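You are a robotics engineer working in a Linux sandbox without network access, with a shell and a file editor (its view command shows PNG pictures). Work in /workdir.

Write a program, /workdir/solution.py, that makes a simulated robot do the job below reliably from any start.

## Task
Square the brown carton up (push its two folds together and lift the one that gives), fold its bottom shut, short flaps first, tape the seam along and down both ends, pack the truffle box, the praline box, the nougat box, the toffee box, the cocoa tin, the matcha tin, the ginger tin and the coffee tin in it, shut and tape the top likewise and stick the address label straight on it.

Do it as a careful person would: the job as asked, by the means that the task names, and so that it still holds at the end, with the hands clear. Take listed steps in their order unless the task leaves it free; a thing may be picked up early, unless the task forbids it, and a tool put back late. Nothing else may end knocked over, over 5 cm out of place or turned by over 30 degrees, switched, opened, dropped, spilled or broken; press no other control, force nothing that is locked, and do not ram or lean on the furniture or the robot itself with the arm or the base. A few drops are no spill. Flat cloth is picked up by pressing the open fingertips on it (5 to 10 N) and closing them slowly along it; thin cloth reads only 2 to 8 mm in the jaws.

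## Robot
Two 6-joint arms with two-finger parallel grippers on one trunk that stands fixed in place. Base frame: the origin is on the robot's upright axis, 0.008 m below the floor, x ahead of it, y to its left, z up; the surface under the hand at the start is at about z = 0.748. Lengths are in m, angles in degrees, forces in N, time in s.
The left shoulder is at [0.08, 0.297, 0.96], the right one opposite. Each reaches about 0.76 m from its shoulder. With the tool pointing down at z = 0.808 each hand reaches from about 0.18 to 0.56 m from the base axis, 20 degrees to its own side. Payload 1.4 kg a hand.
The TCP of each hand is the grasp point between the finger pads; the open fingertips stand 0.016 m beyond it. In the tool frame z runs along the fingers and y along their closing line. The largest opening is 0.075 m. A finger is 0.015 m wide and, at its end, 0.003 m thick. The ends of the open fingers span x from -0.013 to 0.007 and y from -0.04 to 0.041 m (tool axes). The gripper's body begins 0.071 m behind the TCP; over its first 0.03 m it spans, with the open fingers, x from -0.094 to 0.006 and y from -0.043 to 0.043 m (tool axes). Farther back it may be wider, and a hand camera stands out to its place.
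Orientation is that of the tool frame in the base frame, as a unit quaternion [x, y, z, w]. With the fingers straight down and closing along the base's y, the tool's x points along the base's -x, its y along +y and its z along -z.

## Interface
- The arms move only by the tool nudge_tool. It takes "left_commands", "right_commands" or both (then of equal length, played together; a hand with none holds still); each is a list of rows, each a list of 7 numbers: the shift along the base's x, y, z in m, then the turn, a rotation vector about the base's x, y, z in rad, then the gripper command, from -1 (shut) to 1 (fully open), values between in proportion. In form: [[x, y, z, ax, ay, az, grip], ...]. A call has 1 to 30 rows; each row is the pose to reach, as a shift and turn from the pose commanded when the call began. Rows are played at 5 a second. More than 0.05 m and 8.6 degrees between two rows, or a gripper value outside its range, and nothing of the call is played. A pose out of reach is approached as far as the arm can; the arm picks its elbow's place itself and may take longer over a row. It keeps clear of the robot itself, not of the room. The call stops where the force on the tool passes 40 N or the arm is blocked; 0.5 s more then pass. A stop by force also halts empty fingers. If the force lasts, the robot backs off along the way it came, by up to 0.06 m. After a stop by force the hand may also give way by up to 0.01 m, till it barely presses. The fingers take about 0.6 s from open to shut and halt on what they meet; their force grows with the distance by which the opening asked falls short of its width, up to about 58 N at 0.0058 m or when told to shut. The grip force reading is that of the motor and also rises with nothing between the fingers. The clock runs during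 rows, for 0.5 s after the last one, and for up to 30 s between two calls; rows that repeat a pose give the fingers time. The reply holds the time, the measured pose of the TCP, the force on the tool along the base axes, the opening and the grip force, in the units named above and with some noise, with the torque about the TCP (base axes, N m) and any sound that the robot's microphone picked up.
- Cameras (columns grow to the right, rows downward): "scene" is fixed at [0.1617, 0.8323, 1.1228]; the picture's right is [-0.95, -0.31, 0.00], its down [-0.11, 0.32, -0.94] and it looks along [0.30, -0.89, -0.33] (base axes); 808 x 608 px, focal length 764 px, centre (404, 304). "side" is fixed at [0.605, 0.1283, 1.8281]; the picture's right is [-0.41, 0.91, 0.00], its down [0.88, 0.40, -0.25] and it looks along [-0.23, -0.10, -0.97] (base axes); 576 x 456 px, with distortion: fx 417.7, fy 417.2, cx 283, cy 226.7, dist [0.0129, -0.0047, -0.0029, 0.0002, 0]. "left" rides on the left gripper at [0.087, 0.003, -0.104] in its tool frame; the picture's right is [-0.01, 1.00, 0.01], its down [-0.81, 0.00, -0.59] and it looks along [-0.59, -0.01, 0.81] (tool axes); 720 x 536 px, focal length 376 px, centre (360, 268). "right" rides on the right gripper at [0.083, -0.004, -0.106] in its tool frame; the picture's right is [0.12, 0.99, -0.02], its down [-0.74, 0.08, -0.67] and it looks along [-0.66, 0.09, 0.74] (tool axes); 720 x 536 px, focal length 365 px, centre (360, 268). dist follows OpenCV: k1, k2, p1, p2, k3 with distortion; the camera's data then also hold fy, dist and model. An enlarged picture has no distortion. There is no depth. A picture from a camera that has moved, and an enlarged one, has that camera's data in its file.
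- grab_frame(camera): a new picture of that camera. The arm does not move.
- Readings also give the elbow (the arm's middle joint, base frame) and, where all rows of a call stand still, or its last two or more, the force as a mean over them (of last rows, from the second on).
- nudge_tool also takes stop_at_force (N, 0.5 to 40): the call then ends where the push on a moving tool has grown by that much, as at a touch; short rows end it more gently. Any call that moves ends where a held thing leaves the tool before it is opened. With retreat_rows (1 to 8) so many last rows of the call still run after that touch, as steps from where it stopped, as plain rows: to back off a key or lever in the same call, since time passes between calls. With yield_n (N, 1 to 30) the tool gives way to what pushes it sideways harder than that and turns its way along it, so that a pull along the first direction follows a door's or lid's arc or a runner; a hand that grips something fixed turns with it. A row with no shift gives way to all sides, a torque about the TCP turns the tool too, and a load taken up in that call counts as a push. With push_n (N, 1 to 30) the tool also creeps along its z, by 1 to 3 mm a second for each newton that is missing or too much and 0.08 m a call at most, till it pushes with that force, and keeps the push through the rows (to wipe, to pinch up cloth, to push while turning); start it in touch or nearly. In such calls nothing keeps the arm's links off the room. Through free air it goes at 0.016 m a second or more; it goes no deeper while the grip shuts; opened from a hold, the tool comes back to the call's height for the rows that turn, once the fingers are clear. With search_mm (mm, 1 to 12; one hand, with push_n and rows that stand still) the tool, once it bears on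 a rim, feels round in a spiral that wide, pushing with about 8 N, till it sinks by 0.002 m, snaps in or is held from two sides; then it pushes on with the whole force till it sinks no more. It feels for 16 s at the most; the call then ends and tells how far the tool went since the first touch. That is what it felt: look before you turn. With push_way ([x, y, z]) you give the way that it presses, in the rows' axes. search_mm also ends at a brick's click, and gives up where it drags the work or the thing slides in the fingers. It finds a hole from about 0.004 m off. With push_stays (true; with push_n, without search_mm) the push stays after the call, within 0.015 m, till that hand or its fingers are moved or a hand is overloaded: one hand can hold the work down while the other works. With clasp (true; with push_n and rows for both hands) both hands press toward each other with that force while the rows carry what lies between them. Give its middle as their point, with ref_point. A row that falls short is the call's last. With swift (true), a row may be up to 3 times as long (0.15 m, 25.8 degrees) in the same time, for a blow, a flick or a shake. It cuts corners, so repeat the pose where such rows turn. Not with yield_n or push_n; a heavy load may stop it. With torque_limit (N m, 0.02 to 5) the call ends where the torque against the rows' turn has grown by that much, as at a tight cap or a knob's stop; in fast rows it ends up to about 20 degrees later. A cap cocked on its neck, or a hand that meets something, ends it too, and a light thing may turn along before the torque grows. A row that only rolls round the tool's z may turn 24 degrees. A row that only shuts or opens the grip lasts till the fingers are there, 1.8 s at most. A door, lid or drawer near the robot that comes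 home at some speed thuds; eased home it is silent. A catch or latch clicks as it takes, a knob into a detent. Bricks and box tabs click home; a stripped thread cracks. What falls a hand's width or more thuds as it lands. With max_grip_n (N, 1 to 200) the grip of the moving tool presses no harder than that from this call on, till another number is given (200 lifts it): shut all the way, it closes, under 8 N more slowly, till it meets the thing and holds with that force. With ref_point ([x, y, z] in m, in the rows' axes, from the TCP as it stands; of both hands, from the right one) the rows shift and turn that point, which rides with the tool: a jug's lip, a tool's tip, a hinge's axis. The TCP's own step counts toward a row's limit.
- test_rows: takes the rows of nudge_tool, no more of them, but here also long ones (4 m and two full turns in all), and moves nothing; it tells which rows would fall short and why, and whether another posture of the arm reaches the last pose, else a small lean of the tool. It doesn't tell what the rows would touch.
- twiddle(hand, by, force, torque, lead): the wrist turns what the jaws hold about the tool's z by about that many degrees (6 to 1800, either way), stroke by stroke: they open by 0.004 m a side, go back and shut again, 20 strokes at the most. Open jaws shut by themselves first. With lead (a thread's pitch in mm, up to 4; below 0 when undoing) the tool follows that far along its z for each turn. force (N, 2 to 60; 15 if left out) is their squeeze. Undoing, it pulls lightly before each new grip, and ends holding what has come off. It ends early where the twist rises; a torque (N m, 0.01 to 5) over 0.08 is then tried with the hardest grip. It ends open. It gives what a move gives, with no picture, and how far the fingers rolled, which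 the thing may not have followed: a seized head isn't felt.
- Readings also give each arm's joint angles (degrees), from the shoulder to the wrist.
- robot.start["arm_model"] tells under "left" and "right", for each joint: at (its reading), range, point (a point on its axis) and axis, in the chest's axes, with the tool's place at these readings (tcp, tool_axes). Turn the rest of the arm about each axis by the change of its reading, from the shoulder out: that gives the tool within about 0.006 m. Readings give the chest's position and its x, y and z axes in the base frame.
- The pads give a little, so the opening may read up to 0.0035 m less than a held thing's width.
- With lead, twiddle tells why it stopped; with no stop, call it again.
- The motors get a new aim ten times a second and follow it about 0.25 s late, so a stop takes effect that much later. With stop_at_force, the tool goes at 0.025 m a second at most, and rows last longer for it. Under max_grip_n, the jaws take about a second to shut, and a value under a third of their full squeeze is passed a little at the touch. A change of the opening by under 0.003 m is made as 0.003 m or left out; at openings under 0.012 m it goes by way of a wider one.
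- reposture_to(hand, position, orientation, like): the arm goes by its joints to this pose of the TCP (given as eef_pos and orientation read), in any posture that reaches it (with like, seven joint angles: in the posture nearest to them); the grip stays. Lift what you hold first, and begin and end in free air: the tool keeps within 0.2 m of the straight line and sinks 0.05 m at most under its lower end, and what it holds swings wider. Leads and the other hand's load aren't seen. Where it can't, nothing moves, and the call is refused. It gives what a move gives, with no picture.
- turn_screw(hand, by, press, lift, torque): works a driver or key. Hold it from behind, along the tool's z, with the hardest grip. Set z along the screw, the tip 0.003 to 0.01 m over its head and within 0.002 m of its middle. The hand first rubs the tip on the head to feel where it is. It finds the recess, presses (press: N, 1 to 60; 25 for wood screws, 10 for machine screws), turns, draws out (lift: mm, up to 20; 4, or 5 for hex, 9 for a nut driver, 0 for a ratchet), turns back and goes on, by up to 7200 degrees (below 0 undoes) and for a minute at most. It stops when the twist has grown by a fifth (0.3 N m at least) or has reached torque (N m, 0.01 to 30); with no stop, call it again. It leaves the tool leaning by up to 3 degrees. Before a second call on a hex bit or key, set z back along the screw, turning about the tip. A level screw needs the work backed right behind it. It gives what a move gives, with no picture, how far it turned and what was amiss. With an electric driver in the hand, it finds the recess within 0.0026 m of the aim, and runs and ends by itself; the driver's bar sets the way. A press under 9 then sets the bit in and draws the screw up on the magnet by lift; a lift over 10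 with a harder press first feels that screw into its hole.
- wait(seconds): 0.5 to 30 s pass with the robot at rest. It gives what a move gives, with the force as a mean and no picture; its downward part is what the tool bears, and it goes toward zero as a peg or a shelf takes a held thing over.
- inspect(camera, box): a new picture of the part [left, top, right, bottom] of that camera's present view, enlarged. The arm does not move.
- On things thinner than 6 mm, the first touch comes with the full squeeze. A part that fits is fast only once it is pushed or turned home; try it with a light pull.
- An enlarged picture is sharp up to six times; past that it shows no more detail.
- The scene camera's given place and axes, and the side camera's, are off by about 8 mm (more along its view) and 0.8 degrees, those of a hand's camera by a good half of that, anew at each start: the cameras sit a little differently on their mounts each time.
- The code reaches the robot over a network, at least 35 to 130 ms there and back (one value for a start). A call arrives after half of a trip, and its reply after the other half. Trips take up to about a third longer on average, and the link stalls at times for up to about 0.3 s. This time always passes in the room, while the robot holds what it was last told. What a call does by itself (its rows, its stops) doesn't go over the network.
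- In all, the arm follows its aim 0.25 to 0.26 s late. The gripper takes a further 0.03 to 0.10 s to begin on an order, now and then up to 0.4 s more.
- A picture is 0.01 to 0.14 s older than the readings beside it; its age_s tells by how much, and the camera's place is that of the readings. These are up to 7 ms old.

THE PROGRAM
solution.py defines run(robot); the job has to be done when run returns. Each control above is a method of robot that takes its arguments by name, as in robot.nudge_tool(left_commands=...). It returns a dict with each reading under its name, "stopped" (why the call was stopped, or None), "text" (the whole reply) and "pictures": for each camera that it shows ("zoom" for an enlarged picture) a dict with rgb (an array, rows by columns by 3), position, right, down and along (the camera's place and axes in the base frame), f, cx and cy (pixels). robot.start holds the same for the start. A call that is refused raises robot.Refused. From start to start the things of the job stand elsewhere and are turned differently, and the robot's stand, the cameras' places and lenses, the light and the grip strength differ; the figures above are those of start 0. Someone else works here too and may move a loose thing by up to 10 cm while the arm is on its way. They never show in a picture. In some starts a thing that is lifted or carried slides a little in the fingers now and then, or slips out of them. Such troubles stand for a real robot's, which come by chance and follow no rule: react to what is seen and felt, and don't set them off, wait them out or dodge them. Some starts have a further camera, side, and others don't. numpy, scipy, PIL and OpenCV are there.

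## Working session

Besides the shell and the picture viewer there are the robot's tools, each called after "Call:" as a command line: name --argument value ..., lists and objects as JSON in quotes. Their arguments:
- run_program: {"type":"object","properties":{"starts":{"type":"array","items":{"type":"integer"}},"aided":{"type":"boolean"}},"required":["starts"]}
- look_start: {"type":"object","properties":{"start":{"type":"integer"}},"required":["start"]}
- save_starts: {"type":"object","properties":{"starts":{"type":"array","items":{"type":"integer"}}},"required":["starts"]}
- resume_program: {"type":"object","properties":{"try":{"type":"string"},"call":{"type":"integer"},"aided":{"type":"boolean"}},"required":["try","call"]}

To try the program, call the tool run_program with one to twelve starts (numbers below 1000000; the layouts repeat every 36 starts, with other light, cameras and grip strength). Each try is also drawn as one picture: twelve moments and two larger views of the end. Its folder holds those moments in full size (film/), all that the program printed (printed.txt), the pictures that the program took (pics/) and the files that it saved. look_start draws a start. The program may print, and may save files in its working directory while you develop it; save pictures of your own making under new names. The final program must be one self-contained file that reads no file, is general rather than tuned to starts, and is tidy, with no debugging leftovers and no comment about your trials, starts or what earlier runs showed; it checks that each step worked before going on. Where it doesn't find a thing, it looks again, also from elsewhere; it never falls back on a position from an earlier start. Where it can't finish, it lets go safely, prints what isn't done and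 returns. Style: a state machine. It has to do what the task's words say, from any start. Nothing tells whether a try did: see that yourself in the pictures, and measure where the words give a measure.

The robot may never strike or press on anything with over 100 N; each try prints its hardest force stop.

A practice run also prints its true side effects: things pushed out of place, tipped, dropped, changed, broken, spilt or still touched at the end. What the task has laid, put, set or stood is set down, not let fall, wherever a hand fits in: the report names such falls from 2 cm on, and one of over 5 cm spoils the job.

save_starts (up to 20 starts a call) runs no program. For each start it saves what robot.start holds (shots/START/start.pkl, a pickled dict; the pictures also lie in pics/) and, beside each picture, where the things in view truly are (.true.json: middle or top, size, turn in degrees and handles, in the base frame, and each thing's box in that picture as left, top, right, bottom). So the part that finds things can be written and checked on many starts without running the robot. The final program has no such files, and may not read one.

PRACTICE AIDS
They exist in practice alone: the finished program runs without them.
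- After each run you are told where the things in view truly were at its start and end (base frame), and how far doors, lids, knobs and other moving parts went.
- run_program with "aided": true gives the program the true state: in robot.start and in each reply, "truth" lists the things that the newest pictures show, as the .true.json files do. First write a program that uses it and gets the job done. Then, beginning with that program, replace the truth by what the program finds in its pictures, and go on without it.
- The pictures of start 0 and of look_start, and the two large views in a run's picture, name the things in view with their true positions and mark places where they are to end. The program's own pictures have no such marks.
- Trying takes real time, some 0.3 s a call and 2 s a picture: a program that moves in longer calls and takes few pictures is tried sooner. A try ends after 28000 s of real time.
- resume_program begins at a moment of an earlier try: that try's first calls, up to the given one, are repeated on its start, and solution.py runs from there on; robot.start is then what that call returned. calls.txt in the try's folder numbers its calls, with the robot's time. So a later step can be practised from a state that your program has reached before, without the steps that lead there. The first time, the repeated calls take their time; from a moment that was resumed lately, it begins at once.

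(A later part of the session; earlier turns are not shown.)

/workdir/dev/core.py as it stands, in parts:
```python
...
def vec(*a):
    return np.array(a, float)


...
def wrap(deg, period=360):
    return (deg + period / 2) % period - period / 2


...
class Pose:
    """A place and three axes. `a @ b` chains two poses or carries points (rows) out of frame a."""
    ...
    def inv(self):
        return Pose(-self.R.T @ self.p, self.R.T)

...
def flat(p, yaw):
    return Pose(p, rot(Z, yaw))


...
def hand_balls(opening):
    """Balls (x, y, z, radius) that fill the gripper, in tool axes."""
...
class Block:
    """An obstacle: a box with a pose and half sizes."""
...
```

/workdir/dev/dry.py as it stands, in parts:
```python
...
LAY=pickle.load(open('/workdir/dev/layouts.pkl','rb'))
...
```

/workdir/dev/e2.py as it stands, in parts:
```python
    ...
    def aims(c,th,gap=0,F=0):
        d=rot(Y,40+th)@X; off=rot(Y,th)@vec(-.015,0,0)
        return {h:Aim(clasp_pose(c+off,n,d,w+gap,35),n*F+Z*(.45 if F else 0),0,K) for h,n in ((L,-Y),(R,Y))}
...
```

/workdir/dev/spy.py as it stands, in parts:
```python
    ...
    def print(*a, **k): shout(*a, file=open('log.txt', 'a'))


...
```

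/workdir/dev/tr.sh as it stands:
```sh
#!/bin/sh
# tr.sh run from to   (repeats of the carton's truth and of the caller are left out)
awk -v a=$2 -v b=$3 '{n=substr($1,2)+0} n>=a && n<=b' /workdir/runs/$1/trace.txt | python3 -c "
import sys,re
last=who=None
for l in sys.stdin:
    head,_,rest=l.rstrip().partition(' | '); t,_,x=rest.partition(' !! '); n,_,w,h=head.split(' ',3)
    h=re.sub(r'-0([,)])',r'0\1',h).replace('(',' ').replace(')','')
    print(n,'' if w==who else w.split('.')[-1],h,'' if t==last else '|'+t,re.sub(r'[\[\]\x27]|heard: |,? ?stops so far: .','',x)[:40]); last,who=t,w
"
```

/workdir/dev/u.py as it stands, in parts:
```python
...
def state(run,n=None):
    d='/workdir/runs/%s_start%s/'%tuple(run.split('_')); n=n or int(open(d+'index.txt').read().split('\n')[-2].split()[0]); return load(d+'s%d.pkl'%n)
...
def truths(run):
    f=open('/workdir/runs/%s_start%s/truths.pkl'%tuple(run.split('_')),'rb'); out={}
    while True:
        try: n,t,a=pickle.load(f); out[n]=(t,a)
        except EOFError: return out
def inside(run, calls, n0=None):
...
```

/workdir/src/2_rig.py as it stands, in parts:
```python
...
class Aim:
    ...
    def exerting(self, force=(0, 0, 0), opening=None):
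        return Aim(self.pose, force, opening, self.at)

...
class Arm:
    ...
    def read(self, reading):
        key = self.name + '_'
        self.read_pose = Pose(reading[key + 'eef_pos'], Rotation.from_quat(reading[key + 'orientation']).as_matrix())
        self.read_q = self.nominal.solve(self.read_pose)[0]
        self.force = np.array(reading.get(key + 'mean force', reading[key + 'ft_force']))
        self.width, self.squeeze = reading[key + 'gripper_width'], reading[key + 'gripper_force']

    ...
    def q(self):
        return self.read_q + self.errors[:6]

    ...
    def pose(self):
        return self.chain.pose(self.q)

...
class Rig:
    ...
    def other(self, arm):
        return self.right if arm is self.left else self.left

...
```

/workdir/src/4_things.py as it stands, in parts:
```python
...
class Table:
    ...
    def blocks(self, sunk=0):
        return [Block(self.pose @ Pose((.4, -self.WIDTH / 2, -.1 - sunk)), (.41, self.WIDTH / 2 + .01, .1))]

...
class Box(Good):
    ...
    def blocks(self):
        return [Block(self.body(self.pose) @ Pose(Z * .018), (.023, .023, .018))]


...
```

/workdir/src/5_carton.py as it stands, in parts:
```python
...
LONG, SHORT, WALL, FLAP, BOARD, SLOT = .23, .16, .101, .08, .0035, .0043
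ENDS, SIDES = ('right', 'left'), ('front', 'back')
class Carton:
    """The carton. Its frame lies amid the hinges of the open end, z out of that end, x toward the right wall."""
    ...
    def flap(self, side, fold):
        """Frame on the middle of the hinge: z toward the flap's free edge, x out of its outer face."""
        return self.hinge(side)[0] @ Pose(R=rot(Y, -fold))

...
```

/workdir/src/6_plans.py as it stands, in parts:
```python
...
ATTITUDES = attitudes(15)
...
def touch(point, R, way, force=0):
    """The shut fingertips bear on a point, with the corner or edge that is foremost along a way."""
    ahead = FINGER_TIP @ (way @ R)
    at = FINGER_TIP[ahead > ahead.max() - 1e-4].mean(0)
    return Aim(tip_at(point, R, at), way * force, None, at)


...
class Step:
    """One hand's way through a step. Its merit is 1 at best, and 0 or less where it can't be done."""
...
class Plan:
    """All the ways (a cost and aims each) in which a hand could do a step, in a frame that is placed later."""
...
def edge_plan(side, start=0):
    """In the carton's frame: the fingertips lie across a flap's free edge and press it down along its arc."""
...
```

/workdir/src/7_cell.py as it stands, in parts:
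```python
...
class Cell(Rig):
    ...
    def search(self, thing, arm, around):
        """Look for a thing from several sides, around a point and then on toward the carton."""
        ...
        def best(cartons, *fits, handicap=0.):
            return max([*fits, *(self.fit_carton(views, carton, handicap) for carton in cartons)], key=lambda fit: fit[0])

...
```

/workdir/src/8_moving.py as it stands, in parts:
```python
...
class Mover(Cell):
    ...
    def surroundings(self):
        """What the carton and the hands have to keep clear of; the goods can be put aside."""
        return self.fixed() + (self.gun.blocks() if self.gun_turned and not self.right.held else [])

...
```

```bash
cd /workdir; dev/tr.sh 138_start59 1407 1472 | cut -c1-150; grep -n "def edge_plan" -B1 -A22 src/6_plans.py | cut -c1-190
```

```text
#1408 travel l 571,-33,199 e -2,3,0 F -4,3,-1 w0 |T(508,-91,53) y-44 t90 c88 f100/90/45/0 
#1409 settle l 574,-37,199 e 1,-1,1 F -6,3,-2 w0  
#1413 bend l 570,-42,195 e 1,-2,-3 F 2,-1,0 w0 |T(508,-91,53) y-44 t90 c88 f100/90/45/0? 
#1414 settle l 568,-41,196 e -1,-1,-2 F 3,-1,0 w0  
#1415  l 568,-40,198 e -1,0,-1 F 2,-1,-1 w0  
#1416 bend l 564,-36,178 e -5,4,-7 F -1,0,0 w0  
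#1417  l 560,-39,172 e -3,8,-12 F -1,2,12 w0 |T(508,-91,53) y-44 t90 c88 f100/89/45/1? 
#1418  l 556,-44,172 e 0,9,-11 F -3,5,12 w0 |T(508,-91,53) y-44 t90 c88 f100/89/45/5? 
#1419  l 547,-53,170 e -1,7,-10 F -2,5,15 w0 |T(508,-91,53) y-44 t90 c88 f100/88/45/14? 
#1420  l 547,-64,171 e 7,4,-3 F -3,6,9 w0 |T(509,-96,53) y-46 t90 c88 f100/88/45/15? 
#1421  l 516,-83,135 e -19,-8,-31 F -1,1,2 w0 |T(509,-96,53) y-46 t90 c88 f100/87/45/2? 
#1422  l 531,-74,193 e -3,1,-5 F -1,0,-2 w0  
#1423 travel l 430,110,257 e 1,-1,-2 F 2,-1,1 w75 r 377,-228,292 e -1,0,-2 F 3,0,1 w75 |T(508,-99,53) y-46 t90 c88 f100/87/45/2 
#1427 travel l 570,-44,200 e -4,3,1 F -4,2,0 w0  
#1428 settle l 577,-47,200 e 3,-1,1 F -3,3,-1 w0  
#1429  l 574,-48,193 e 0,-1,-6 F -2,1,-1 w0  
#1430  l 574,-47,196 e -1,0,-3 F 4,-2,0 w0 |T(508,-99,53) y-46 t90 c88 f100/87/45/2? 
#1434 bend l 569,-51,200 e 0,1,2 F 2,-1,1 w0  
#1435 settle l 569,-51,200 e 0,0,1 F 1,0,1 w0  
#1436 bend l 564,-48,177 e -5,3,-8 F -5,2,0 w0  
#1437  l 560,-50,172 e -4,6,-12 F -1,1,12 w0 |T(508,-99,53) y-46 t90 c88 f100/87/45/3? 
#1438  l 556,-55,171 e -2,7,-12 F -3,4,13 w0 |T(508,-99,53) y-46 t90 c88 f100/88/45/8? 
#1439  l 546,-65,169 e -4,4,-11 F -1,4,15 w0 |T(508,-99,53) y-46 t90 c88 f100/88/45/18? 
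#1440  l 545,-69,169 e 2,7,-5 F -6,8,12 w0 |T(509,-100,53) y-46 t90 c88 f100/88/45/21? 
#1441  l 547,-85,171 e 12,-2,5 F -2,5,7 w0 |T(510,-108,53) y-48 t90 c88 f100/88/45/20? 
#1442  l 521,-100,144 e -10,-13,-13 F 3,-2,0 w0 |T(510,-108,53) y-48 t90 c88 f100/88/45/5? 
#1443  l 524,-97,142 e -4,-7,7 F 2,-3,4 w0 |T(510,-108,53) y-48 t90 c88 f100/87/45/3? 
#1444  l 535,-98,143 e 7,-8,22 F 0,-1,8 w0 |T(513,-108,53) y-49 t90 c88 f100/85/45/1? 
#1445  l 544,-98,143 e 16,-8,36 F -2,0,14 w0 |T(515,-108,53) y-49 t88 c88 f100/85/45/1? 
#1446  l 526,-91,193 e -2,-1,-6 F -1,0,-2 w0 |T(515,-109,53) y-49 t90 c88 f100/84/44/2? 
#1447 travel l 431,102,253 e 1,-1,-1 F 5,-1,2 w75 r 379,-235,291 e 0,1,2 F 0,0,0 w75 |T(518,-115,53) y-49 t90 c88 f100/84/44/2 
#1451 travel l 566,-44,200 e -2,2,2 F -9,4,-2 w0  
#1452 settle l 569,-46,200 e 1,1,2 F -1,1,0 w0  
#1456 bend l 566,-49,196 e 1,0,-3 F 1,-1,1 w0 |T(518,-115,53) y-49 t90 c88 f100/84/44/2? 
#1457 settle l 563,-49,195 e -1,0,-4 F 3,-2,0 w0  
#1458  l 564,-49,199 e 0,0,0 F -1,1,-2 w0  
#1459 bend l 559,-46,179 e -5,3,-5 F 0,-1,1 w0  
#1460  l 555,-48,172 e 2,10,-11 F 0,3,13 w0 |T(518,-115,53) y-49 t90 c88 f100/84/44/3? 
#1461  l 548,-56,172 e 3,9,-8 F 0,4,14 w0 |T(518,-116,53) y-49 t90 c88 f100/85/43/10? 
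#1462  l 537,-69,168 e 0,3,-6 F -1,5,11 w0 |T(519,-117,53) y-49 t90 c89 f100/85/43/22? 
#1463  l 535,-83,169 e 5,-5,3 F 1,3,10 w0 |T(519,-123,53) y-50 t90 c89 f100/86/43/24? 
#1464  l 513,-92,144 e -12,-9,-12 F -3,3,1 w0 |T(519,-123,53) y-50 t90 c89 f100/85/43/7? 
#1465  l 517,-91,145 e -5,-6,10 F -1,-1,4 w0 |T(519,-123,53) y-50 t90 c89 f100/85/43/6? 
#1466  l 528,-94,146 e 6,-9,25 F -3,1,9 w0 |T(523,-124,53) y-51 t90 c89 f100/85/43/6? 
#1467  l 541,-100,148 e 19,-15,41 F -2,1,14 w0 |T(528,-127,53) y-52 t90 c89 f100/85/43/5? 
#1468  l 519,-85,193 e -3,0,-6 F 0,-1,-1 w0 |T(528,-127,53) y-52 t90 c89 f100/85/43/7? 
#1469 travel l 440,85,251 e 0,-1,-3 F 0,0,0 w75 r 385,-235,295 e -1,0,-1 F -2,0,-1 w75 |T(533,-133,53) y-52 t90 c89 f100/85/43/7 
190-@cache
191:def edge_plan(side, start=0):
192-    """In the carton's frame: the fingertips lie across a flap's free edge and press it down along its arc."""
193-    carton = Carton(folds=dict.fromkeys(ENDS, 95 * (side in SIDES)) | {'front': 45 * (side == 'back')})
194-    hinge, half = carton.hinge(side)
195-    force, lowest = (9, -.045) if side in ENDS else (13, .003)
196-    arc = [(rot(Y, -a) @ vec(BOARD * min(.5 + a / 60, 1), 0, FLAP) + X * .008 * ((a - start) / (52 - start)) ** 2,
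197-            np.interp(a, (25, 52), (force, 4))) for a in [start] + [a for a in (6, 13, 22, 32, 42, 52) if a > start + 4]]
198-    points = [(arc[0][0] + Z * .014, 0), *arc, *((vec(-.056, 0, z), 4) for z in np.linspace(.03, lowest, 5 if side in ENDS else 3))]
199-    ways = ((abs(lean) / 300 + abs(off) * 2 + abs(skew) / 120,
200-             [Aim(tip_at(p + vec(.0035 * (turn < 0), off, 0), rot(Z, skew) @ rot(X, lean) @ frame(-Z, turn * X)), -Z * f).within(hinge)
201-              for p, f in points])
202-            for turn, lean, skew, off in product((1, -1)[:1 + (side in SIDES)], range(-40, 41, 10), range(-30, 31, 15), np.linspace(-.5, .5, 5) * half))
203-    return Plan(ways, 0, carton.blocks([side]))
204-
205-
206-@cache
207-def keeping_plan(end, side):
208-    """In the carton's frame: the fingertips come between the long flaps and keep a short one down while one of those closes."""
209-    carton = Carton(folds=dict.fromkeys(ENDS, 90))
210-    sweep = [Block(carton.flap(side, fold) @ Pose(Z * FLAP / 2), (BOARD, LONG / 2, FLAP / 2)) for fold in (20, 40)]
211-    sign, ways = vec(1 if end == 'right' else -1, 1 if side == 'front' else -1, 1), []
212-    for R, x, y in product(ATTITUDES, (.047, .065, .08), (0, .025, .045)):
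213-        aim = touch(sign * (x, y, -.004), R, -Z, 1)
```

```bash
cd /workdir; for s in 708 887 779 743 23 851; do echo "--- $s"; grep -n "see" runs/138_start$s/log.txt | grep -E "f(9|10)[0-9]/[0-9]+/[34][0-9]/" | tail -4 | cut -c1-120; done
```

```text
--- 708
29:  #247 see 1.23 (421,-147,132) y-40 UP c89 f93/93/43/4 | T(420,-148,131) y-39 t90 c90 f91/88/45/0?
31:  #268 see 1.22 (435,-135,132) y-38 UP c88 f93/93/45/49 | T(440,-132,131) y-39 t90 c88 f91/89/45/47
98:  #798 see 1.14 (481,-130,54) y-45 UP c90 f93/93/45/-0 | T(482,-131,52) y-45 t90 c88 f93/92/44/-1?
100:  #820 see 1.21 (495,-121,53) y-45 UP c90 f93/93/44/48 | T(493,-121,52) y-45 t90 c88 f93/90/44/46
--- 887
41:  #377 see 1.22 (442,-139,130) y-45 UP c89 f93/93/48/47 | T(440,-140,132) y-45 t90 c88 f93/90/46/46?
105:  #971 see 1.12 (470,-86,53) y-39 UP c90 f93/80/45/-5 | T(467,-86,53) y-38 t90 c88 f99/84/43/-5
107:  #993 see 1.19 (469,-99,53) y-41 UP c90 f93/80/42/41 | T(466,-99,53) y-40 t90 c89 f99/87/40/40
109:  #1007 see 1.20 (479,-81,53) y-41 UP c90 f93/80/42/41 | T(477,-81,53) y-41 t90 c89 f99/87/40/40?
--- 779
35:  #349 see 1.18 (425,-150,130) y-39 UP c90 f93/93/47/-2 | T(423,-148,132) y-38 t90 c91 f92/86/44/-1?
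37:  #371 see 1.22 (438,-131,129) y-39 UP c88 f93/93/45/47 | T(436,-131,132) y-38 t90 c88 f92/89/43/46?
118:  #1033 see 1.06 (474,-73,54) y-40 UP c90 f93/78/44/-0 | T(475,-71,53) y-39 t90 c88 f99/87/40/0
120:  #1057 see 1.09 (487,-72,54) y-41 UP c90 f93/78/44/46 | T(486,-72,53) y-41 t90 c88 f99/89/40/44
--- 743
65:  #463 see 1.23 (442,-91,131) y-50 UP c88 f93/93/47/43 | T(444,-119,132) y-49 t90 c88 f96/90/46/42?
67:  #478 see 1.24 (428,-131,131) y-43 UP c88 f93/93/47/44 | T(426,-130,132) y-43 t90 c88 f96/90/46/42?
152:  #1113 see 1.15 (507,-84,54) y-42 UP c90 f93/93/45/-0 | T(503,-81,53) y-41 t90 c88 f101/96/44/0?
154:  #1136 see 1.16 (520,-72,54) y-42 UP c90 f93/93/45/38 | T(515,-68,53) y-40 t90 c88 f101/96/44/37?
--- 23
112:  #618 see 1.18 (433,-118,131) y-35 UP c87 f93/93/44/46 | T(427,-113,140) y-35 t90 c88 f93/89/44/46?
182:  #1235 see 1.16 (468,-94,53) y-45 UP c90 f93/93/44/-2 | T(462,-88,61) y-44 t90 c88 f100/92/42/0
184:  #1253 see 1.16 (459,-82,54) y-42 UP c90 f93/93/43/-1 | T(453,-76,61) y-41 t90 c88 f100/92/42/1
186:  #1276 see 1.16 (475,-78,53) y-42 UP c90 f93/93/43/45 | T(469,-70,61) y-41 t90 c88 f100/91/42/45
--- 851
167:  #1343 see 1.17 (493,-92,53) y-40 UP c90 f94/82/44/-2 | T(490,-91,53) y-40 t90 c88 f98/85/41/-2
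169:  #1361 see 1.19 (493,-92,53) y-40 UP c90 f94/82/44/-1 | T(490,-91,53) y-40 t90 c88 f98/85/41/-0
171:  #1383 see 1.21 (500,-106,53) y-40 UP c90 f94/82/44/47 | T(498,-106,53) y-40 t90 c89 f98/88/41/45
175:  #1400 see 1.19 (495,-78,54) y-40 UP c90 f94/82/44/47 | T(493,-76,53) y-40 t90 c89 f98/88/41/45
```

```bash
cd /workdir; cat > /tmp/a.py <<'E'
from u import *
import re
for s in (708,887,779,743,23,851,59):
    L=open(f'/workdir/runs/138_start{s}/log.txt').read()
    n=int(re.search(r'= pack -> stand #(\d+)',L).group(1))
    T=truths(f'138_{s}'); k=max(i for i in T if i<=n)
    print(s); inside(f'138_{s}',[k],n)
E
dev/q < /tmp/a.py | cut -c1-330; dev/tr.sh 138_start59 1348 1376 | cut -c1-130; sed -n '/def crease/,/def press_roller/p' src/90_work.py; grep -n "def squeeze_plan" -A16 src/6_plans.py | cut -c1-190; cat src/5_carton.py | sed -n '/def blocks/,$p'
```

```text
708
667 tip(-83,-114,261) z[24 15] truf(23,57,24) y2 t7 pral(-26,56,24) y1 t6 noug(26,-48,24) y6 t6 toff(-27,-57,24) y3 t8 coco(3,-43,60) y19 t1 matc(-0,41,60) y-26 t1 ging(-27,0,24) y-35 t7 coff(33,11,25) y-25 t9
887
830 tip(-139,-138,272) z[24 14] truf(25,57,25) y-0 t7 pral(19,-54,24) y1 t5 noug(-27,55,24) y1 t6 toff(-39,-56,26) y-1 t4 coco(19,2,24) y25 t5 matc(-2,-41,61) y-22 t1 ging(-0,41,61) y28 t2 coff(-32,-2,25) y4 t8
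779
890 tip(-132,-64,256) z[39 10] truf(24,55,24) y0 t7 pral(16,-57,24) y0 t5 noug(-28,57,24) y0 t6 toff(-36,-49,26) y5 t4 coco(20,-0,24) y20 t6 matc(-12,-40,61) y12 t3 ging(-3,41,61) y-9 t3 coff(-28,10,25) y-16 t7
743
991 tip(-129,-97,236) z[25 14] truf(22,57,24) y0 t6 pral(25,-44,24) y-1 t6 noug(-26,-45,25) y-1 t7 toff(-30,57,24) y0 t7 coco(36,10,26) y22 t0 matc(1,-37,61) y13 t0 ging(-1,43,61) y6 t3 coff(-26,10,25) y17 t7
23
1080 tip(-117,-122,228) z[24 14] truf(-28,-57,33) y-1 t7 pral(21,-58,32) y-1 t5 noug(-25,56,32) y-1 t6 toff(25,56,32) y-1 t173 coco(24,3,33) y24 t6 matc(-0,-37,69) y0 t1 ging(-26,5,33) y-45 t7 coff(-1,44,69) y-19 t1
851
918 tip(-141,-162,258) z[25 14] truf(22,56,24) y-1 t6 pral(17,-57,24) y1 t5 noug(-31,53,25) y3 t7 toff(-42,-57,25) y-1 t0 coco(21,2,25) y22 t6 matc(-3,-40,61) y39 t2 ging(0,36,61) y30 t3 coff(-33,-1,26) y-4 t10
59
1095 tip(-102,-83,271) z[25 14] truf(23,56,24) y-2 t6 pral(21,-57,24) y0 t5 noug(-43,52,26) y14 t2 toff(-42,-56,25) y-3 t0 coco(20,-1,24) y24 t5 matc(-4,-42,61) y24 t3 ging(-4,42,61) y8 t2 coff(-40,-1,26) y3 t0
#1348 travel r 588,-170,151 e -3,-1,1 F -10,-2,-3 w75 |T(519,-84,53) y-38 t90 c88 f68/70/-0/0 
#1349 settle r 592,-169,152 e 0,0,1 F -2,-1,0 w75  
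#1353 crease r 591,-170,72 e 0,-1,2 F 0,0,4 w75 |T(519,-84,53) y-38 t90 c88 f126/70/-0/0? 
#1354  r 595,-171,72 e -3,3,1 F -6,-1,0 w50 |T(523,-87,53) y-38 t90 c88 f130/70/-0/0? 
#1355  r 600,-173,74 e 2,1,3 F 0,0,2 w29 |T(522,-84,53) y-38 t90 c88 f147/70/-0/0? 
#1358  r 603,-174,75 e 4,0,4 F -3,-2,1 w12 |T(519,-80,53) y-39 t90 c88 f172/70/-0/0?  stopped in row 3 (right hand): the held
#1359  r 603,-174,75 e 4,0,4 F -3,-1,1 w12  
#1360  r 595,-167,151 e 4,2,1 F -5,-1,-1 w75 |T(519,-80,53) y-38 t90 c88 f100/70/-0/0? 
#1361 travel l 441,118,265 e 0,0,0 F 0,0,0 w75 r 390,-220,299 e 1,-1,-1 F 3,0,2 w75 |T(519,-80,53) y-38 t90 c88 f100/69/-0/0 
#1365 travel r 431,-35,152 e 0,0,2 F -5,-4,-2 w75 l 285,460,240 e 0,-1,-1 F -3,-2,-2 w75  
#1366 settle r 432,-36,150 e 1,0,0 F 1,0,1 w75  
#1370 crease r 430,-36,71 e -1,-1,1 F 0,1,3 w75 |T(519,-80,53) y-38 t90 c88 f100/120/-0/0 
#1371  r 432,-37,72 e 8,-7,1 F 2,-1,1 w50 |T(514,-78,53) y-39 t90 c88 f100/121/-0/0 
#1372  r 429,-34,72 e 5,-4,1 F 0,-1,2 w34 |T(516,-80,53) y-39 t90 c88 f100/132/-0/0 
#1373  r 429,-34,72 e 5,-5,2 F 2,2,2 w33 |T(516,-80,53) y-40 t90 c88 f100/132/-0/0 
#1374  r 429,-34,72 e 5,-5,2 F 1,2,3 w33  
#1375  r 431,-37,145 e 0,-2,-5 F -2,-2,-1 w75 |T(516,-80,53) y-40 t90 c88 f100/78/-0/0 
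#1376 travel l 439,124,264 e -2,1,-1 F -2,0,-1 w75 r 390,-216,297 e 1,0,-3 F 4,0,1 w75  
    def crease(self, side, opening):
        """Squeeze a short flap against its wall, so that it stays down. Returns how far the jaws closed."""
        step = self.either(squeeze_plan(side), self.carton)
        check(step.merit > 0, f'the hands cannot get at the {side} flap')
        arm, aims = step.arm, step.aims
        self.approach(step, opening=Arm.FULL)
        self.confirm_carton()
        self.go({arm: aims[1:3]}, speed=.05, hold=1)
        check(norm(arm.lag()) < .02, f'the jaws do not get over the {side} wall')
        for width in (.05, .03, opening, opening):
            self.go({arm: aims[3].exerting(opening=width)}, hold=3, max_grip_n=200)
        reached = arm.width
        self.go({arm: [aim.exerting(opening=Arm.FULL) for aim in aims[2::-1]]}, speed=.035)
        self.carton = self.carton.changed(**{side: 93 if reached < PROUD else 78})
        return reached

    # taping

    def press_roller(self, x, z, pitch, force):
219:def squeeze_plan(side):
220-    """In the carton's frame: the open jaws come down astride an end wall and its bent flap, and close on both."""
221-    carton = Carton(folds=dict.fromkeys(ENDS, 70))
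222-    points = ((-.012, .05, 0), (-.012, 0, 3), (-.012, -.03, 3), (-.003, -.03, 0))
223-
224-    def way(turn, lean, tilt, off):
225-        R = rot(X, lean) @ rot(Y, tilt) @ frame(-Z, turn * Y)
226-        return [Aim(tip_at(vec(x, off, z), R), -Z * f).within(carton.hinge(side)[0]) for x, z, f in points]
227-
228-    return Plan(((abs(k[1]) / 200 + abs(k[2]) / 70 + abs(k[3]) * 2, way(*k)) for k in product(
229-        (1, -1), range(-40, 41, 10), (-10, 0, 10), (-.04, -.02, 0, .02, .04))), Arm.FULL, carton.blocks([side]))
230-
231-
232-@cache
233-def shutting_plan():
234-    """In the carton's frame: the open hand comes down astride the seam's left end and holds both long flaps shut."""
235-    def way(lean):
    def blocks(self, without=()):
        blocks = []
        for side, fold in self.folds.items():
            hinge, half = self.hinge(side)
            blocks.append(Block(hinge @ Pose((BOARD / 2, 0, -self.depth / 2)), (BOARD / 2, half, self.depth / 2)))
            if side not in without:
                blocks.append(Block(self.flap(side, fold) @ Pose((BOARD / 2, 0, FLAP / 2)), (BOARD / 2, half, FLAP / 2)))
        return blocks

    def halo(self):
        """The room that it may take if it has been pushed a little."""
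        base = flat(self.foot, self.pose.yaw)
        return Block(base, np.abs(base.inv() @ self.points()).max(0) + (.025, .025, 0))

    def solids(self):
        solids = []
        for side, fold in self.folds.items():
            hinge, half = self.hinge(side)
            height, sheet = WALL - 2 * BOARD * (side in ENDS), oblong(0, BOARD, SLOT - half, half - SLOT)
            far = hinge @ Pose((0, 0, -height), rot(X, 180) @ rot(Y, -90 * self.closed))
            solids += [Solid(hinge, oblong(0, BOARD, -half, half), -height, 0, BROWN),
                       Solid(hinge @ Pose(R=rot(Y, -fold)), sheet, 0, FLAP, BROWN, fold < 75),
                       Solid(far, sheet, 0, FLAP, BROWN, not self.closed)]
        return solids
```

```bash
cd /workdir; cat dev/dry.py | cut -c1-260
```

```text
"""Dry run: ideal robot, beliefs are true."""
from u import *
import u, traceback
class Fake:
    class Refused(Exception): pass
    def __init__(s,n):
        s.start=dict(start_of(n)); s.t=0
        s.P={h:Pose(s.start[h+'_eef_pos'],Rotation.from_quat(s.start[h+'_orientation']).as_matrix()) for h in ('left','right')}; s.w={h:.075 for h in s.P}
    def nudge_tool(s,**k):
        r=dict(stopped=None,text='heard: rip')
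        for h in s.P:
            if h+'_commands' in k:
                c=k[h+'_commands'][-1]; n=len(k[h+'_commands'])
                s.P[h]=Pose(s.P[h].p+c[:3],expm(c[3:6])@s.P[h].R); s.w[h]=(c[6]+1)/2*.075
            r.update({h+'_eef_pos':s.P[h].p,h+'_orientation':Rotation.from_matrix(s.P[h].R).as_quat(),h+'_ft_force':np.zeros(3),h+'_gripper_width':max(s.w[h],s.job.want.get(h,0)),h+'_gripper_force':0})
        s.t+=n*.2+.7
        return r
STIFFNESS[:]=1e6; VERBOSE=[0]
Label.refine=lambda s,v,g: setattr(s,"pose",g) or True
class Dry(Job):
    def __init__(s,n,lay):
        s.want={}; f=Fake(n); f.job=s; super().__init__(f); s.lay=lay; s.out=[]
    def calibrate(s):
        L=s.lay; s.table=Table.__new__(Table); s.table.pose=flat(*L['table']); s.table.z=L['carton'][2]
        s.carton=Carton(corner=2).placed(L['carton'][:3],L['carton'][3],True); return [],(18 if abs(s.table.pose.yaw)>20 else 50)
    def adjust(s,*a): pass
    def peer(s,arm=None): return s.look(arm)
    def find(s,t,views,*a): t.pose=flat((*s.lay[t.name.replace('tape ','').replace('label ','')][0][:2],s.table.z),s.lay[t.name.replace('tape ','').replace('label ','')][1]); return True
    def relocate(s,t,arm,g): t.pose=g; s.want.clear(); s.out.append('D'); return True
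    def bare_spots(s): return 0
    def review_goods(s): list(s.tour(s.left,np.mean([g.pose.p for g in s.waiting()],0)))
    def look(s,arm=None):
        s.robot.t+=2; v=View.__new__(View); v.doubt=0; v.given=v.pose=Pose(); v.glares=False; v.hide_behind=lambda k:0; return v
    def fit_carton(s,views,guess,*a): return (1.3 if guess is s.carton else .5),guess,{v:Pose() for v in views}
    def confirm(s,t,arm):
        if t is not s.feeder and s.state!='return_gun' or t is s.gun and norm(t.pose.p-s.gun_home.p)>.01: s.want[arm.name]=.046 if isinstance(t,Good) else .02
        return Pose()
    def tow_gun(s,shift):
        s.out.append('TOW'+mm(shift[:2])); super().tow_gun(shift); s.want.clear()
    def release(s,arm,o): s.want.pop(arm.name,0); super().release(arm,o)
    def approach(s,*steps,**k):
        s.low=min([s.low]+[st.merit for st in steps]); super().approach(*steps,**k)
    def shift_good(s,g,*a):
        p=g.pose.p; super().shift_good(g,*a); s.out.append('g'+(g.name[:3]+mm(p[:2])+mm(g.pose.p[:2]))*VERBOSE[0])
    def park_good(s,g,*a):
        p=g.pose.p; r=super().park_good(g,*a); s.out+=['PARK'+g.name[:3]+mm(p[:2])+mm(g.pose.p[:2])]*bool(r); return r
    def turn_gun(s,*a): super().turn_gun(*a); s.out.append('GUN%d(%.2f,%.2f,%.0f)'%(s.gun_turned,*s.gun.pose.p[:2],s.gun.pose.yaw))
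    def slide(s,g): super().slide(g); s.out.append('S(%.2f,%.2f,%.0f)'%(*g.foot[:2],g.pose.yaw))
    def see_roller(s): return Z
    def carry_toward(s,*t): super().carry_toward(*t); s.out.append('C(%.2f,%.2f,%.0f)'%(*s.carton.pose.p[:2],s.carton.pose.yaw))
def dry(n,lay,tb=False):
    j=Dry(n%100,lay); t0=time.time(); last=None
    try:
        while j.state:
            if j.state!=last: j.low=1; t1=time.time(); last=j.state; k=0
            j.state=getattr(j,j.state)(); k+=1
            check(k<25,'loop')
            if j.state!=last: j.out.append('%s:%.1f'%(last,j.low)+('/%.0fs'%(time.time()-t1) if time.time()-t1>3 else ''))
        r='ok'
    except Trouble as e:
        r='FAIL %s: %s @%s'%(j.state,e,[f.name for f in traceback.extract_tb(e.__traceback__)][2:-1])
    print(n,r,'cpu %.0f sim %.0f'%(time.time()-t0,j.robot.t),' '.join(j.out),flush=True)
    return j
LAY=pickle.load(open('/workdir/dev/layouts.pkl','rb'))
if __name__=='__main__':
    for n in map(int,sys.argv[1:]) if sys.argv[1:] else LAY: dry(n,LAY[n])
```

```bash
cd /workdir; ls dev; cat > /tmp/a.py <<'E'
from dry import *
print(LAY[0])
for n,L in LAY.items():
    T=flat(*L['table']).inv()
    def r(p): q=T@vec(p[0],p[1],0); return '(%.2f,%.2f)'%(q[0],q[1])
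    print(n,'yaw%.0f'%L['table'][1],'robot',r((0,0)),'cart',r(L['carton']),'%.0f'%(L['carton'][3]-L['table'][1]),'gun',r(L['gun'][0]),'%.0f'%wrap(L['gun'][1]-L['table'][1]),'feed',r(L['feeder'][0]),'%.0f'%wrap(L['feeder'][1]-L['table'][1]))
E
dev/q < /tmp/a.py | cut -c1-700
```

```text
box.py
cal.pkl
cal0.pkl
cal6.pkl
core.py
crop.py
dr.sh
dry.py
e1.py
e10.py
e11.py
e12.py
e13.py
e14.py
e15.py
e16.py
e17.py
e18.py
e19.py
e2.py
e20.py
e21.py
e22.py
e23.py
e24.py
e25.py
e3.py
e4.py
e5.py
e6.py
e7.py
e8.py
e9.py
ed.py
expo.py
fmap.py
fold.py
folds.sh
grid.py
gun.py
hull.py
keep
lay.py
layouts.pkl
lg.sh
mk.sh
mkset.py
obsfit.py
old
q
recal.py
resurvey.py
rig.py
scan.py
scanr.sh
see.py
set0.pkl
set1.pkl
sheet.py
spy.py
t1.py
t10.py
t11.py
t12.py
t2.py
t3.py
t4.py
t5.py
t6.py
t7.py
t8.py
t9.py
tr.sh
u.py
v.sh
xlib.py
{'table': (array([0.18 , 0.54 , 0.747]), -1.0), 'carton': array([  0.387,  -0.037,   0.747, -88.979]), 'card': (array([ 0.596, -0.181,  0.749]), -6.091879466529003), 'feeder': (array([ 0.36 , -0.561,  0.747]), 22.200307047914368), 'gun': (array([ 0.367, -0.362,  0.748]), -11.071107540801274), 'truffle box': (array([0.423, 0.253, 0.747]), 27.752305679047723), 'praline box': (array([0.329, 0.381, 0.747]), 78.86310644899328), 'nougat box': (array([0.602, 0.257, 0.746]), -7.310996471436521), 'toffee box': (array([0.509, 0.194, 0.746]), 72.31444941478308), 'cocoa tin': (array([0.323, 0.269, 0.747]), 0.18656268414509378), 'matcha tin': (array([0.477, 0.333, 0.746]), -1.9101628898499152), 'ginger t
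1 yaw1 robot (-0.30,-0.56) cart (0.14,-0.53) -78 gun (0.19,-0.91) -5 feed (0.13,-1.08) -26
2 yaw-5 robot (-0.31,-0.68) cart (0.13,-0.52) -78 gun (0.19,-0.90) -30 feed (0.15,-1.09) -19
4 yaw3 robot (-0.18,-0.56) cart (0.12,-0.48) -87 gun (0.29,-0.89) 37 feed (0.35,-1.07) -7
7 yaw0 robot (-0.23,-0.52) cart (0.15,-0.51) -94 gun (0.20,-0.87) -16 feed (0.20,-1.06) -36
9 yaw-6 robot (-0.19,-0.51) cart (0.22,-0.53) -82 gun (0.17,-0.89) -14 feed (0.08,-1.07) -25
10 yaw-4 robot (-0.27,-0.60) cart (0.18,-0.51) -102 gun (0.19,-0.86) -25 feed (0.34,-1.06) 1
11 yaw5 robot (-0.30,-0.56) cart (0.14,-0.55) -63 gun (0.27,-0.91) 0 feed (0.32,-1.10) 21
13 yaw6 robot (-0.33,-0.52) cart (0.14,-0.55) -79 gun (0.19,-0.90) 16 feed (0.10,-1.05) 7
14 yaw-3 robot (-0.22,-0.51) cart (0.15,-0.53) -92 gun (0.29,-0.87) -15 feed (0.14,-1.04) -7
15 yaw6 robot (-0.33,-0.50) cart (0.16,-0.52) -85 gun (0.23,-0.88) 30 feed (0.19,-1.05) 1
16 yaw1 robot (-0.25,-0.64) cart (0.27,-0.53) -90 gun (0.22,-0.87) 2 feed (0.24,-1.08) 21
17 yaw6 robot (-0.27,-0.67) cart (0.15,-0.54) -99 gun (0.29,-0.89) 14 feed (0.18,-1.07) -4
0 yaw-1 robot (-0.17,-0.54) cart (0.22,-0.57) -88 gun (0.20,-0.90) -10 feed (0.20,-1.10) 23
3 yaw4 robot (-0.23,-0.62) cart (0.20,-0.64) -85 gun (0.31,-0.88) -15 feed (0.15,-1.04) -32
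5 yaw-1 robot (-0.27,-0.67) cart (0.14,-0.62) -79 gun (0.26,-0.93) 3 feed (0.15,-1.11) 7
6 yaw1 robot (-0.27,-0.61) cart (0.19,-0.65) -94 gun (0.28,-0.92) -14 feed (0.13,-1.11) 32
8 yaw4 robot (-0.27,-0.56) cart (0.13,-0.61) -92 gun (0.28,-0.90) 41 feed (0.30,-1.05) -32
12 yaw7 robot (-0.21,-0.54) cart (0.18,-0.61) -90 gun (0.24,-0.89) -15 feed (0.13,-1.10) 37
18 yaw-1 robot (-0.24,-0.59) cart (0.20,-0.64) -83 gun (0.21,-0.91) 15 feed (0.22,-1.05) 1
19 yaw0 robot (-0.21,-0.69) cart (0.19,-0.61) -73 gun (0.21,-0.91) 13 feed (0.22,-1.05) -1
20 yaw-2 robot (-0.29,-0.68) cart (0.13,-0.66) -91 gun (0.28,-0.88) 11 feed (0.26,-1.09) 5
21 yaw0 robot (-0.28,-0.69) cart (0.18,-0.60) -93 gun (0.24,-0.89) 16 feed (0.29,-1.06) -23
22 yaw0 robot (-0.24,-0.55) cart (0.19,-0.59) -96 gun (0.27,-0.87) 8 feed (0.14,-1.08) 31
23 yaw-38 robot (-0.16,-0.59) cart (0.19,-0.61) -88 gun (0.22,-0.88) 15 feed (0.22,-1.03) 0
24 yaw-4 robot (-0.27,-0.50) cart (0.18,-0.63) -72 gun (0.19,-0.89) -23 feed (0.19,-1.05) -25
25 yaw-1 robot (-0.30,-0.65) cart (0.19,-0.58) -108 gun (0.31,-0.93) -2 feed (0.25,-1.09) 1
26 yaw3 robot (-0.19,-0.60) cart (0.18,-0.62) -88 gun (0.23,-0.91) 27 feed (0.22,-1.05) 1
27 yaw4 robot (-0.26,-0.61) cart (0.18,-0.62) -89 gun (0.22,-0.91) 18 feed (0.22,-1.05) -1
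28 yaw3 robot (-0.27,-0.56) cart (0.13,-0.63) -71 gun (0.24,-0.89) -4 feed (0.19,-1.04) 3
29 yaw0 robot (-0.34,-0.66) cart (0.14,-0.61) -85 gun (0.18,-0.89) 7 feed (0.17,-1.10) 12
30 yaw-7 robot (-0.22,-0.65) cart (0.14,-0.61) -94 gun (0.21,-0.93) 21 feed (0.18,-1.09) 3
31 yaw-1 robot (-0.23,-0.53) cart (0.20,-0.62) -74 gun (0.19,-0.90) 13 feed (0.20,-1.05) -5
32 yaw-3 robot (-0.19,-0.62) cart (0.18,-0.60) -96 gun (0.21,-0.90) 19 feed (0.19,-1.05) -2
33 yaw2 robot (-0.17,-0.58) cart (0.12,-0.55) -88 gun (0.27,-0.90) -46 feed (0.09,-1.09) 26
34 yaw2 robot (-0.21,-0.65) cart (0.16,-0.61) -80 gun (0.17,-0.88) 27 feed (0.25,-1.09) 31
35 yaw-4 robot (-0.30,-0.66) cart (0.20,-0.64) -84 gun (0.22,-0.90) 16 feed (0.22,-1.05) -0
```

```bash
cd /workdir; grep -n "^= pack" runs/138_start851/log.txt | cut -c1-50 | tr '\n' ' '; cat > /tmp/a.py <<'E'
from u import *
inside('138_851',range(690,800),918)
E
dev/q < /tmp/a.py | awk '{split($2,a,/[(,)]/); if (a[4]<150 && a[2]>-110 && a[2]<110 && a[3]<90 && a[3]>-90) print}' | cut -c1-130; grep -n "def keeping_plan" -A11 src/6_plans.py | cut -c1-190
```

```text
90:= pack -> pack #622 1116s cpu122 91:= pack -> pack #650 1163s cpu123 92:= pack -> pack #665 1190s cpu124 94:= pack -> pack #693 1236s cpu124 96:= pack -> pack #709 1264s cpu125 98:= pack -> pack #724 1292s cpu126 100:= pack -> draw_back #727 1298s cpu126 105:= pack -> pack #773 1382s cpu133 107:= pack -> pack #796 1419s cpu134 108:= pack -> pack #820 1457s cpu135 109:= pack -> pack #845 1494s cpu136 111:= pack -> pack #864 1529s cpu136 114:= pack -> draw_back #875 1554s cpu137 119:= pack -> pack #917 1625s cpu143 121:= pack -> stand #921 1630s cpu144 207:def keeping_plan(end, side):
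208-    """In the carton's frame: the fingertips come between the long flaps and keep a short one down while one of those closes."""
209-    carton = Carton(folds=dict.fromkeys(ENDS, 90))
210-    sweep = [Block(carton.flap(side, fold) @ Pose(Z * FLAP / 2), (BOARD, LONG / 2, FLAP / 2)) for fold in (20, 40)]
211-    sign, ways = vec(1 if end == 'right' else -1, 1 if side == 'front' else -1, 1), []
212-    for R, x, y in product(ATTITUDES, (.047, .065, .08), (0, .025, .045)):
213-        aim = touch(sign * (x, y, -.004), R, -Z, 1)
214-        ways.append((.3 * (1 + R[2, 2]), [aim.exerting() + (Z * .03 - R[:, 2] * (.02, 0, .02)), aim]))
215-    return Plan(ways, 0, carton.blocks(ENDS) + sweep)
216-
217-
218-@cacheTraceback (most recent call last):
  File "/tmp/last_q.py", line 2, in <module>
    inside('138_851',range(690,800),918)
    ~~~~~~^^^^^^^^^^^^^^^^^^^^^^^^^^^^^^
  File "/workdir/dev/u.py", line 63, in inside
    job=state(run,n0); T=truths(run); last={}
  File "/workdir/dev/u.py", line 42, in state
    d='/workdir/runs/%s_start%s/'%tuple(run.split('_')); n=n or int(open(d+'index.txt').read().split('\n')[-2].split()[0]); return load(d+'s%d.pkl'%n)
                                                                                                                                   ~~~~^^^^^^^^^^^^^^^
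  File "/workdir/dev/spy.py", line 23, in load
    return U(open(path, 'rb')).load()
             ~~~~^^^^^^^^^^^^
FileNotFoundError: [Errno 2] No such file or directory: '/workdir/runs/138_start851/s918.pkl'
```

```bash
cd /workdir; cat > /tmp/a.py <<'E'
from u import *
inside('138_851',range(600,800),921)
E
dev/q < /tmp/a.py | awk '{split($2,a,/[(,)]/); if (a[4]<130 && a[2]>-110 && a[2]<110 && a[3]<90 && a[3]>-90) print}' | cut -c1-130
```

```text
608 tip(-28,19,127) z[-9  9] noug(-36,17,127) y-0 t11
609 tip(-29,20,78) z[-9  9] noug(-38,18,78) y-0 t10
610 tip(-28,17,48) z[-9  8] noug(-38,16,48) y-0 t10
611 tip(-29,19,30) z[-9  9] noug(-39,17,30) y-0 t10
612 tip(-29,18,30) z[-9  8] noug(-35,19,26) y1 t10
613 tip(-30,17,54) z[-9  8] noug(-36,18,26) y2 t9
614 tip(-29,19,58) z[-9  8]
615 tip(-32,-19,58) z[-9  0]
616 tip(-29,-18,31) z[-9  1]
617 tip(-26,31,30) z[-8 11] noug(-30,54,25) y2 t8
618 tip(-29,8,26) z[-9  6]
619 tip(-29,17,69) z[-9  8]
620 tip(-29,19,119) z[-9  9]
636 tip(-29,-12,126) z[-9  3] toff(-37,-15,123) y1 t6
637 tip(-28,-16,77) z[-9  0] toff(-36,-18,74) y1 t2
638 tip(-29,-20,49) z[-9 -2] toff(-38,-21,46) y1 t1
639 tip(-30,-23,29) z[-9 -3] toff(-40,-24,26) y1 t1
640 tip(-30,-23,29) z[-9 -4] toff(-39,-25,26) y-0 t0
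641 tip(-31,-25,55) z[-9 -4]
642 tip(-30,-21,59) z[-9 -4]
643 tip(-29,15,59) z[-9  4]
644 tip(-28,20,31) z[-9  4]
645 tip(-30,-30,27) z[-9 -6] noug(-30,54,25) y3 t8 toff(-43,-57,26) y-0 t0
646 tip(-29,-9,29) z[-9 -2]
647 tip(-31,-15,71) z[-9 -1]
648 tip(-29,-10,120) z[-9  3]
679 tip(31,23,127) z[12  9] truf(37,17,125) y-0 t10
680 tip(30,24,79) z[12  8] truf(35,19,77) y-0 t10
681 tip(29,24,50) z[12  8] truf(34,19,49) y-0 t9
682 tip(19,21,30) z[7 8] truf(22,18,29) y-0 t8
683 tip(20,23,27) z[7 8] truf(20,19,24) y-0 t5
684 tip(19,21,54) z[7 7]
685 tip(20,23,57) z[7 7]
686 tip(18,-14,58) z[7 0]
687 tip(21,-14,31) z[7 0]
688 tip(23,36,31) z[ 7 11] truf(22,56,24) y-2 t7
689 tip(19,14,27) z[7 5] truf(22,56,24) y-2 t6
690 tip(29,23,70) z[12  8]
691 tip(27,22,119) z[12  8]
759 tip(31,-10,127) z[10 -2] pral(36,-16,125) y-1 t3
760 tip(30,-14,76) z[10 -3] pral(35,-19,74) y-1 t4
761 tip(31,-13,49) z[10 -3] pral(35,-18,47) y-1 t4
762 tip(19,-17,29) z[ 5 -4] pral(22,-22,27) y-1 t3
763 tip(20,-17,29) z[ 5 -4] pral(20,-22,24) y-1 t5
764 tip(20,-17,55) z[ 5 -4]
765 tip(21,-15,59) z[ 5 -4]
766 tip(23,21,61) z[5 3]
767 tip(24,24,34) z[5 4]
768 tip(19,-28,29) z[ 4 -6] pral(17,-57,24) y-0 t5
769 tip(20,-6,31) z[ 5 -2]
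770 tip(27,-15,70) z[ 9 -4]
771 tip(30,-10,119) z[10 -3]
787 tip(-26,4,127) z[-9  7] coff(-35,1,125) y-4 t8
788 tip(-28,1,79) z[-9  6] coff(-38,-1,76) y-3 t7
789 tip(-27,-1,51) z[-9  5] coff(-38,-3,49) y-3 t6
790 tip(-28,-0,30) z[-9  4] noug(-31,54,25) y2 t7 coff(-38,-1,28) y-3 t5
791 tip(-27,2,29) z[-9  4] noug(-30,54,25) y2 t7 toff(-43,-56,26) y-1 t0 coff(-34,-1,26) y-5 t10
792 tip(-28,-3,57) z[-9  3] truf(24,55,24) y-2 t6 pral(18,-57,24) y-0 t5 toff(-43,-56,26) y-2 t0 coff(-33,-1,26) y-4 t10
793 tip(-28,1,73) z[-9  5]
794 tip(-28,4,121) z[-9  6]
```

```bash
cd /workdir; cat > /tmp/a.py <<'E'
from u import *
@cache
def kp(end, side, first=0):
    carton = Carton(folds=dict.fromkeys(ENDS, 90) | {long: first * (long != side) for long in SIDES})
    sweep = [Block(carton.flap(side, fold) @ Pose(Z * FLAP / 2), (BOARD, LONG / 2, FLAP / 2)) for fold in (20, 40)]
    sign, ways = vec(1 if end == 'right' else -1, 1 if side == 'front' else -1, 1), []
    for R, x, y in product(ATTITUDES, (.047, .065, .08), (0, .025, .045)):
        aim = touch(sign * (x, y, -.004), R, -Z, 1)
        ways.append((.3 * (1 + R[2, 2]), [aim.exerting() + (Z * .03 - R[:, 2] * (.02, 0, .02)), aim]))
    return Plan(ways, 0, carton.blocks(ENDS) + sweep)
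for run,n in (('138_59',1426),('138_59',1450),('138_851',1343),('138_708',798),('138_708',247),('138_779',1033)):
    job=state(run,n); c=job.carton; print(run,n,c.foot,c.pose.yaw,{k:round(v) for k,v in c.folds.items()},job.creased,job.jams)
    side=[s for s in SIDES if c.folds[s]<20][0]; blocks=job.surroundings()
    for end in ENDS:
        arm=getattr(job,end)
        plans = {arm: kp(end, side,45), job.other(arm): edge_plan(side, round(c.folds[side]))}
        def beginning_with(first):
            step, second = plans[first].best(first, c.pose, blocks), job.other(first)
            swept = Step(1, first, step.aims[:7], hand_balls(Arm.FULL)).swept if step.aims else None
            return {first: step, second: plans[second].best(second, c.pose, blocks, swept)}
        print(' ',end,side,len(plans[arm].kept),[{a.name:round(s.merit,2) for a,s in k.items()} for k in map(beginning_with, job.arms)])
E
dev/q < /tmp/a.py | cut -c1-230; sed -n '/^ENDS\|^SIDES\|^SHUT/p' src/5_carton.py src/4_things.py
```

```text
138_59 1426 [ 0.513 -0.104  0.743] -46.668500493413404 {'right': 93, 'left': 78, 'front': 49, 'back': 1} {'right': 0.0118, 'left': 0.0328} 1
  right back 496 [{'left': 0.88, 'right': 0.02}, {'right': 0.43, 'left': -1.0}]
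  left back 496 [{'left': 0.66, 'right': -1.0}, {'right': 0.12, 'left': 0.06}]
138_59 1450 [ 0.523 -0.121  0.743] -49.951319136250994 {'right': 93, 'left': 78, 'front': 48, 'back': 2} {'right': 0.0118, 'left': 0.0328} 2
  right back 496 [{'left': 0.83, 'right': 0.12}, {'right': 0.43, 'left': -1.0}]
  left back 496 [{'left': 0.66, 'right': -1.0}, {'right': 0.06, 'left': 0.31}]
138_851 1343 [ 0.493 -0.092  0.74 ] -40.331681589047655 {'right': 94, 'left': 82, 'front': 44, 'back': -2} {'right': 0.012, 'left': 0.0293} 12
  right back 496 [{'left': 0.9, 'right': 0.02}, {'right': 0.43, 'left': -1.0}]
  left back 496 [{'left': 0.66, 'right': -1.0}, {'right': 0.4, 'left': 0.06}]
138_708 798 [ 0.481 -0.13   0.736] -45.03270422740613 {'right': 93, 'left': 93, 'front': 45, 'back': 0} {'right': 0.0126, 'left': 0.0126} 0
  right back 496 [{'left': 0.88, 'right': 0.03}, {'right': 0.45, 'left': 0.47}]
  left back 496 [{'left': 0.66, 'right': 0.48}, {'right': 0.77, 'left': 0.57}]
138_708 247 [ 0.421 -0.147  0.737] -39.50748177736012 {'right': 93, 'left': 93, 'front': 43, 'back': 4} {'right': 0.0166, 'left': 0.017} 0
  right back 496 [{'left': 0.88, 'right': 0.03}, {'right': 0.43, 'left': -1.0}]
  left back 496 [{'left': 0.66, 'right': 0.48}, {'right': 0.77, 'left': 0.34}]
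138_779 1033 [ 0.474 -0.073  0.744] -39.60114825214581 {'right': 93, 'left': 78, 'front': 44, 'back': 0} {'right': 0.0114, 'left': 0.0267} 0
  right back 496 [{'left': 0.9, 'right': 0.03}, {'right': 0.43, 'left': 0.06}]
  left back 496 [{'left': 0.66, 'right': -1.0}, {'right': 0.4, 'left': 0.06}]
ENDS, SIDES = ('right', 'left'), ('front', 'back')
```

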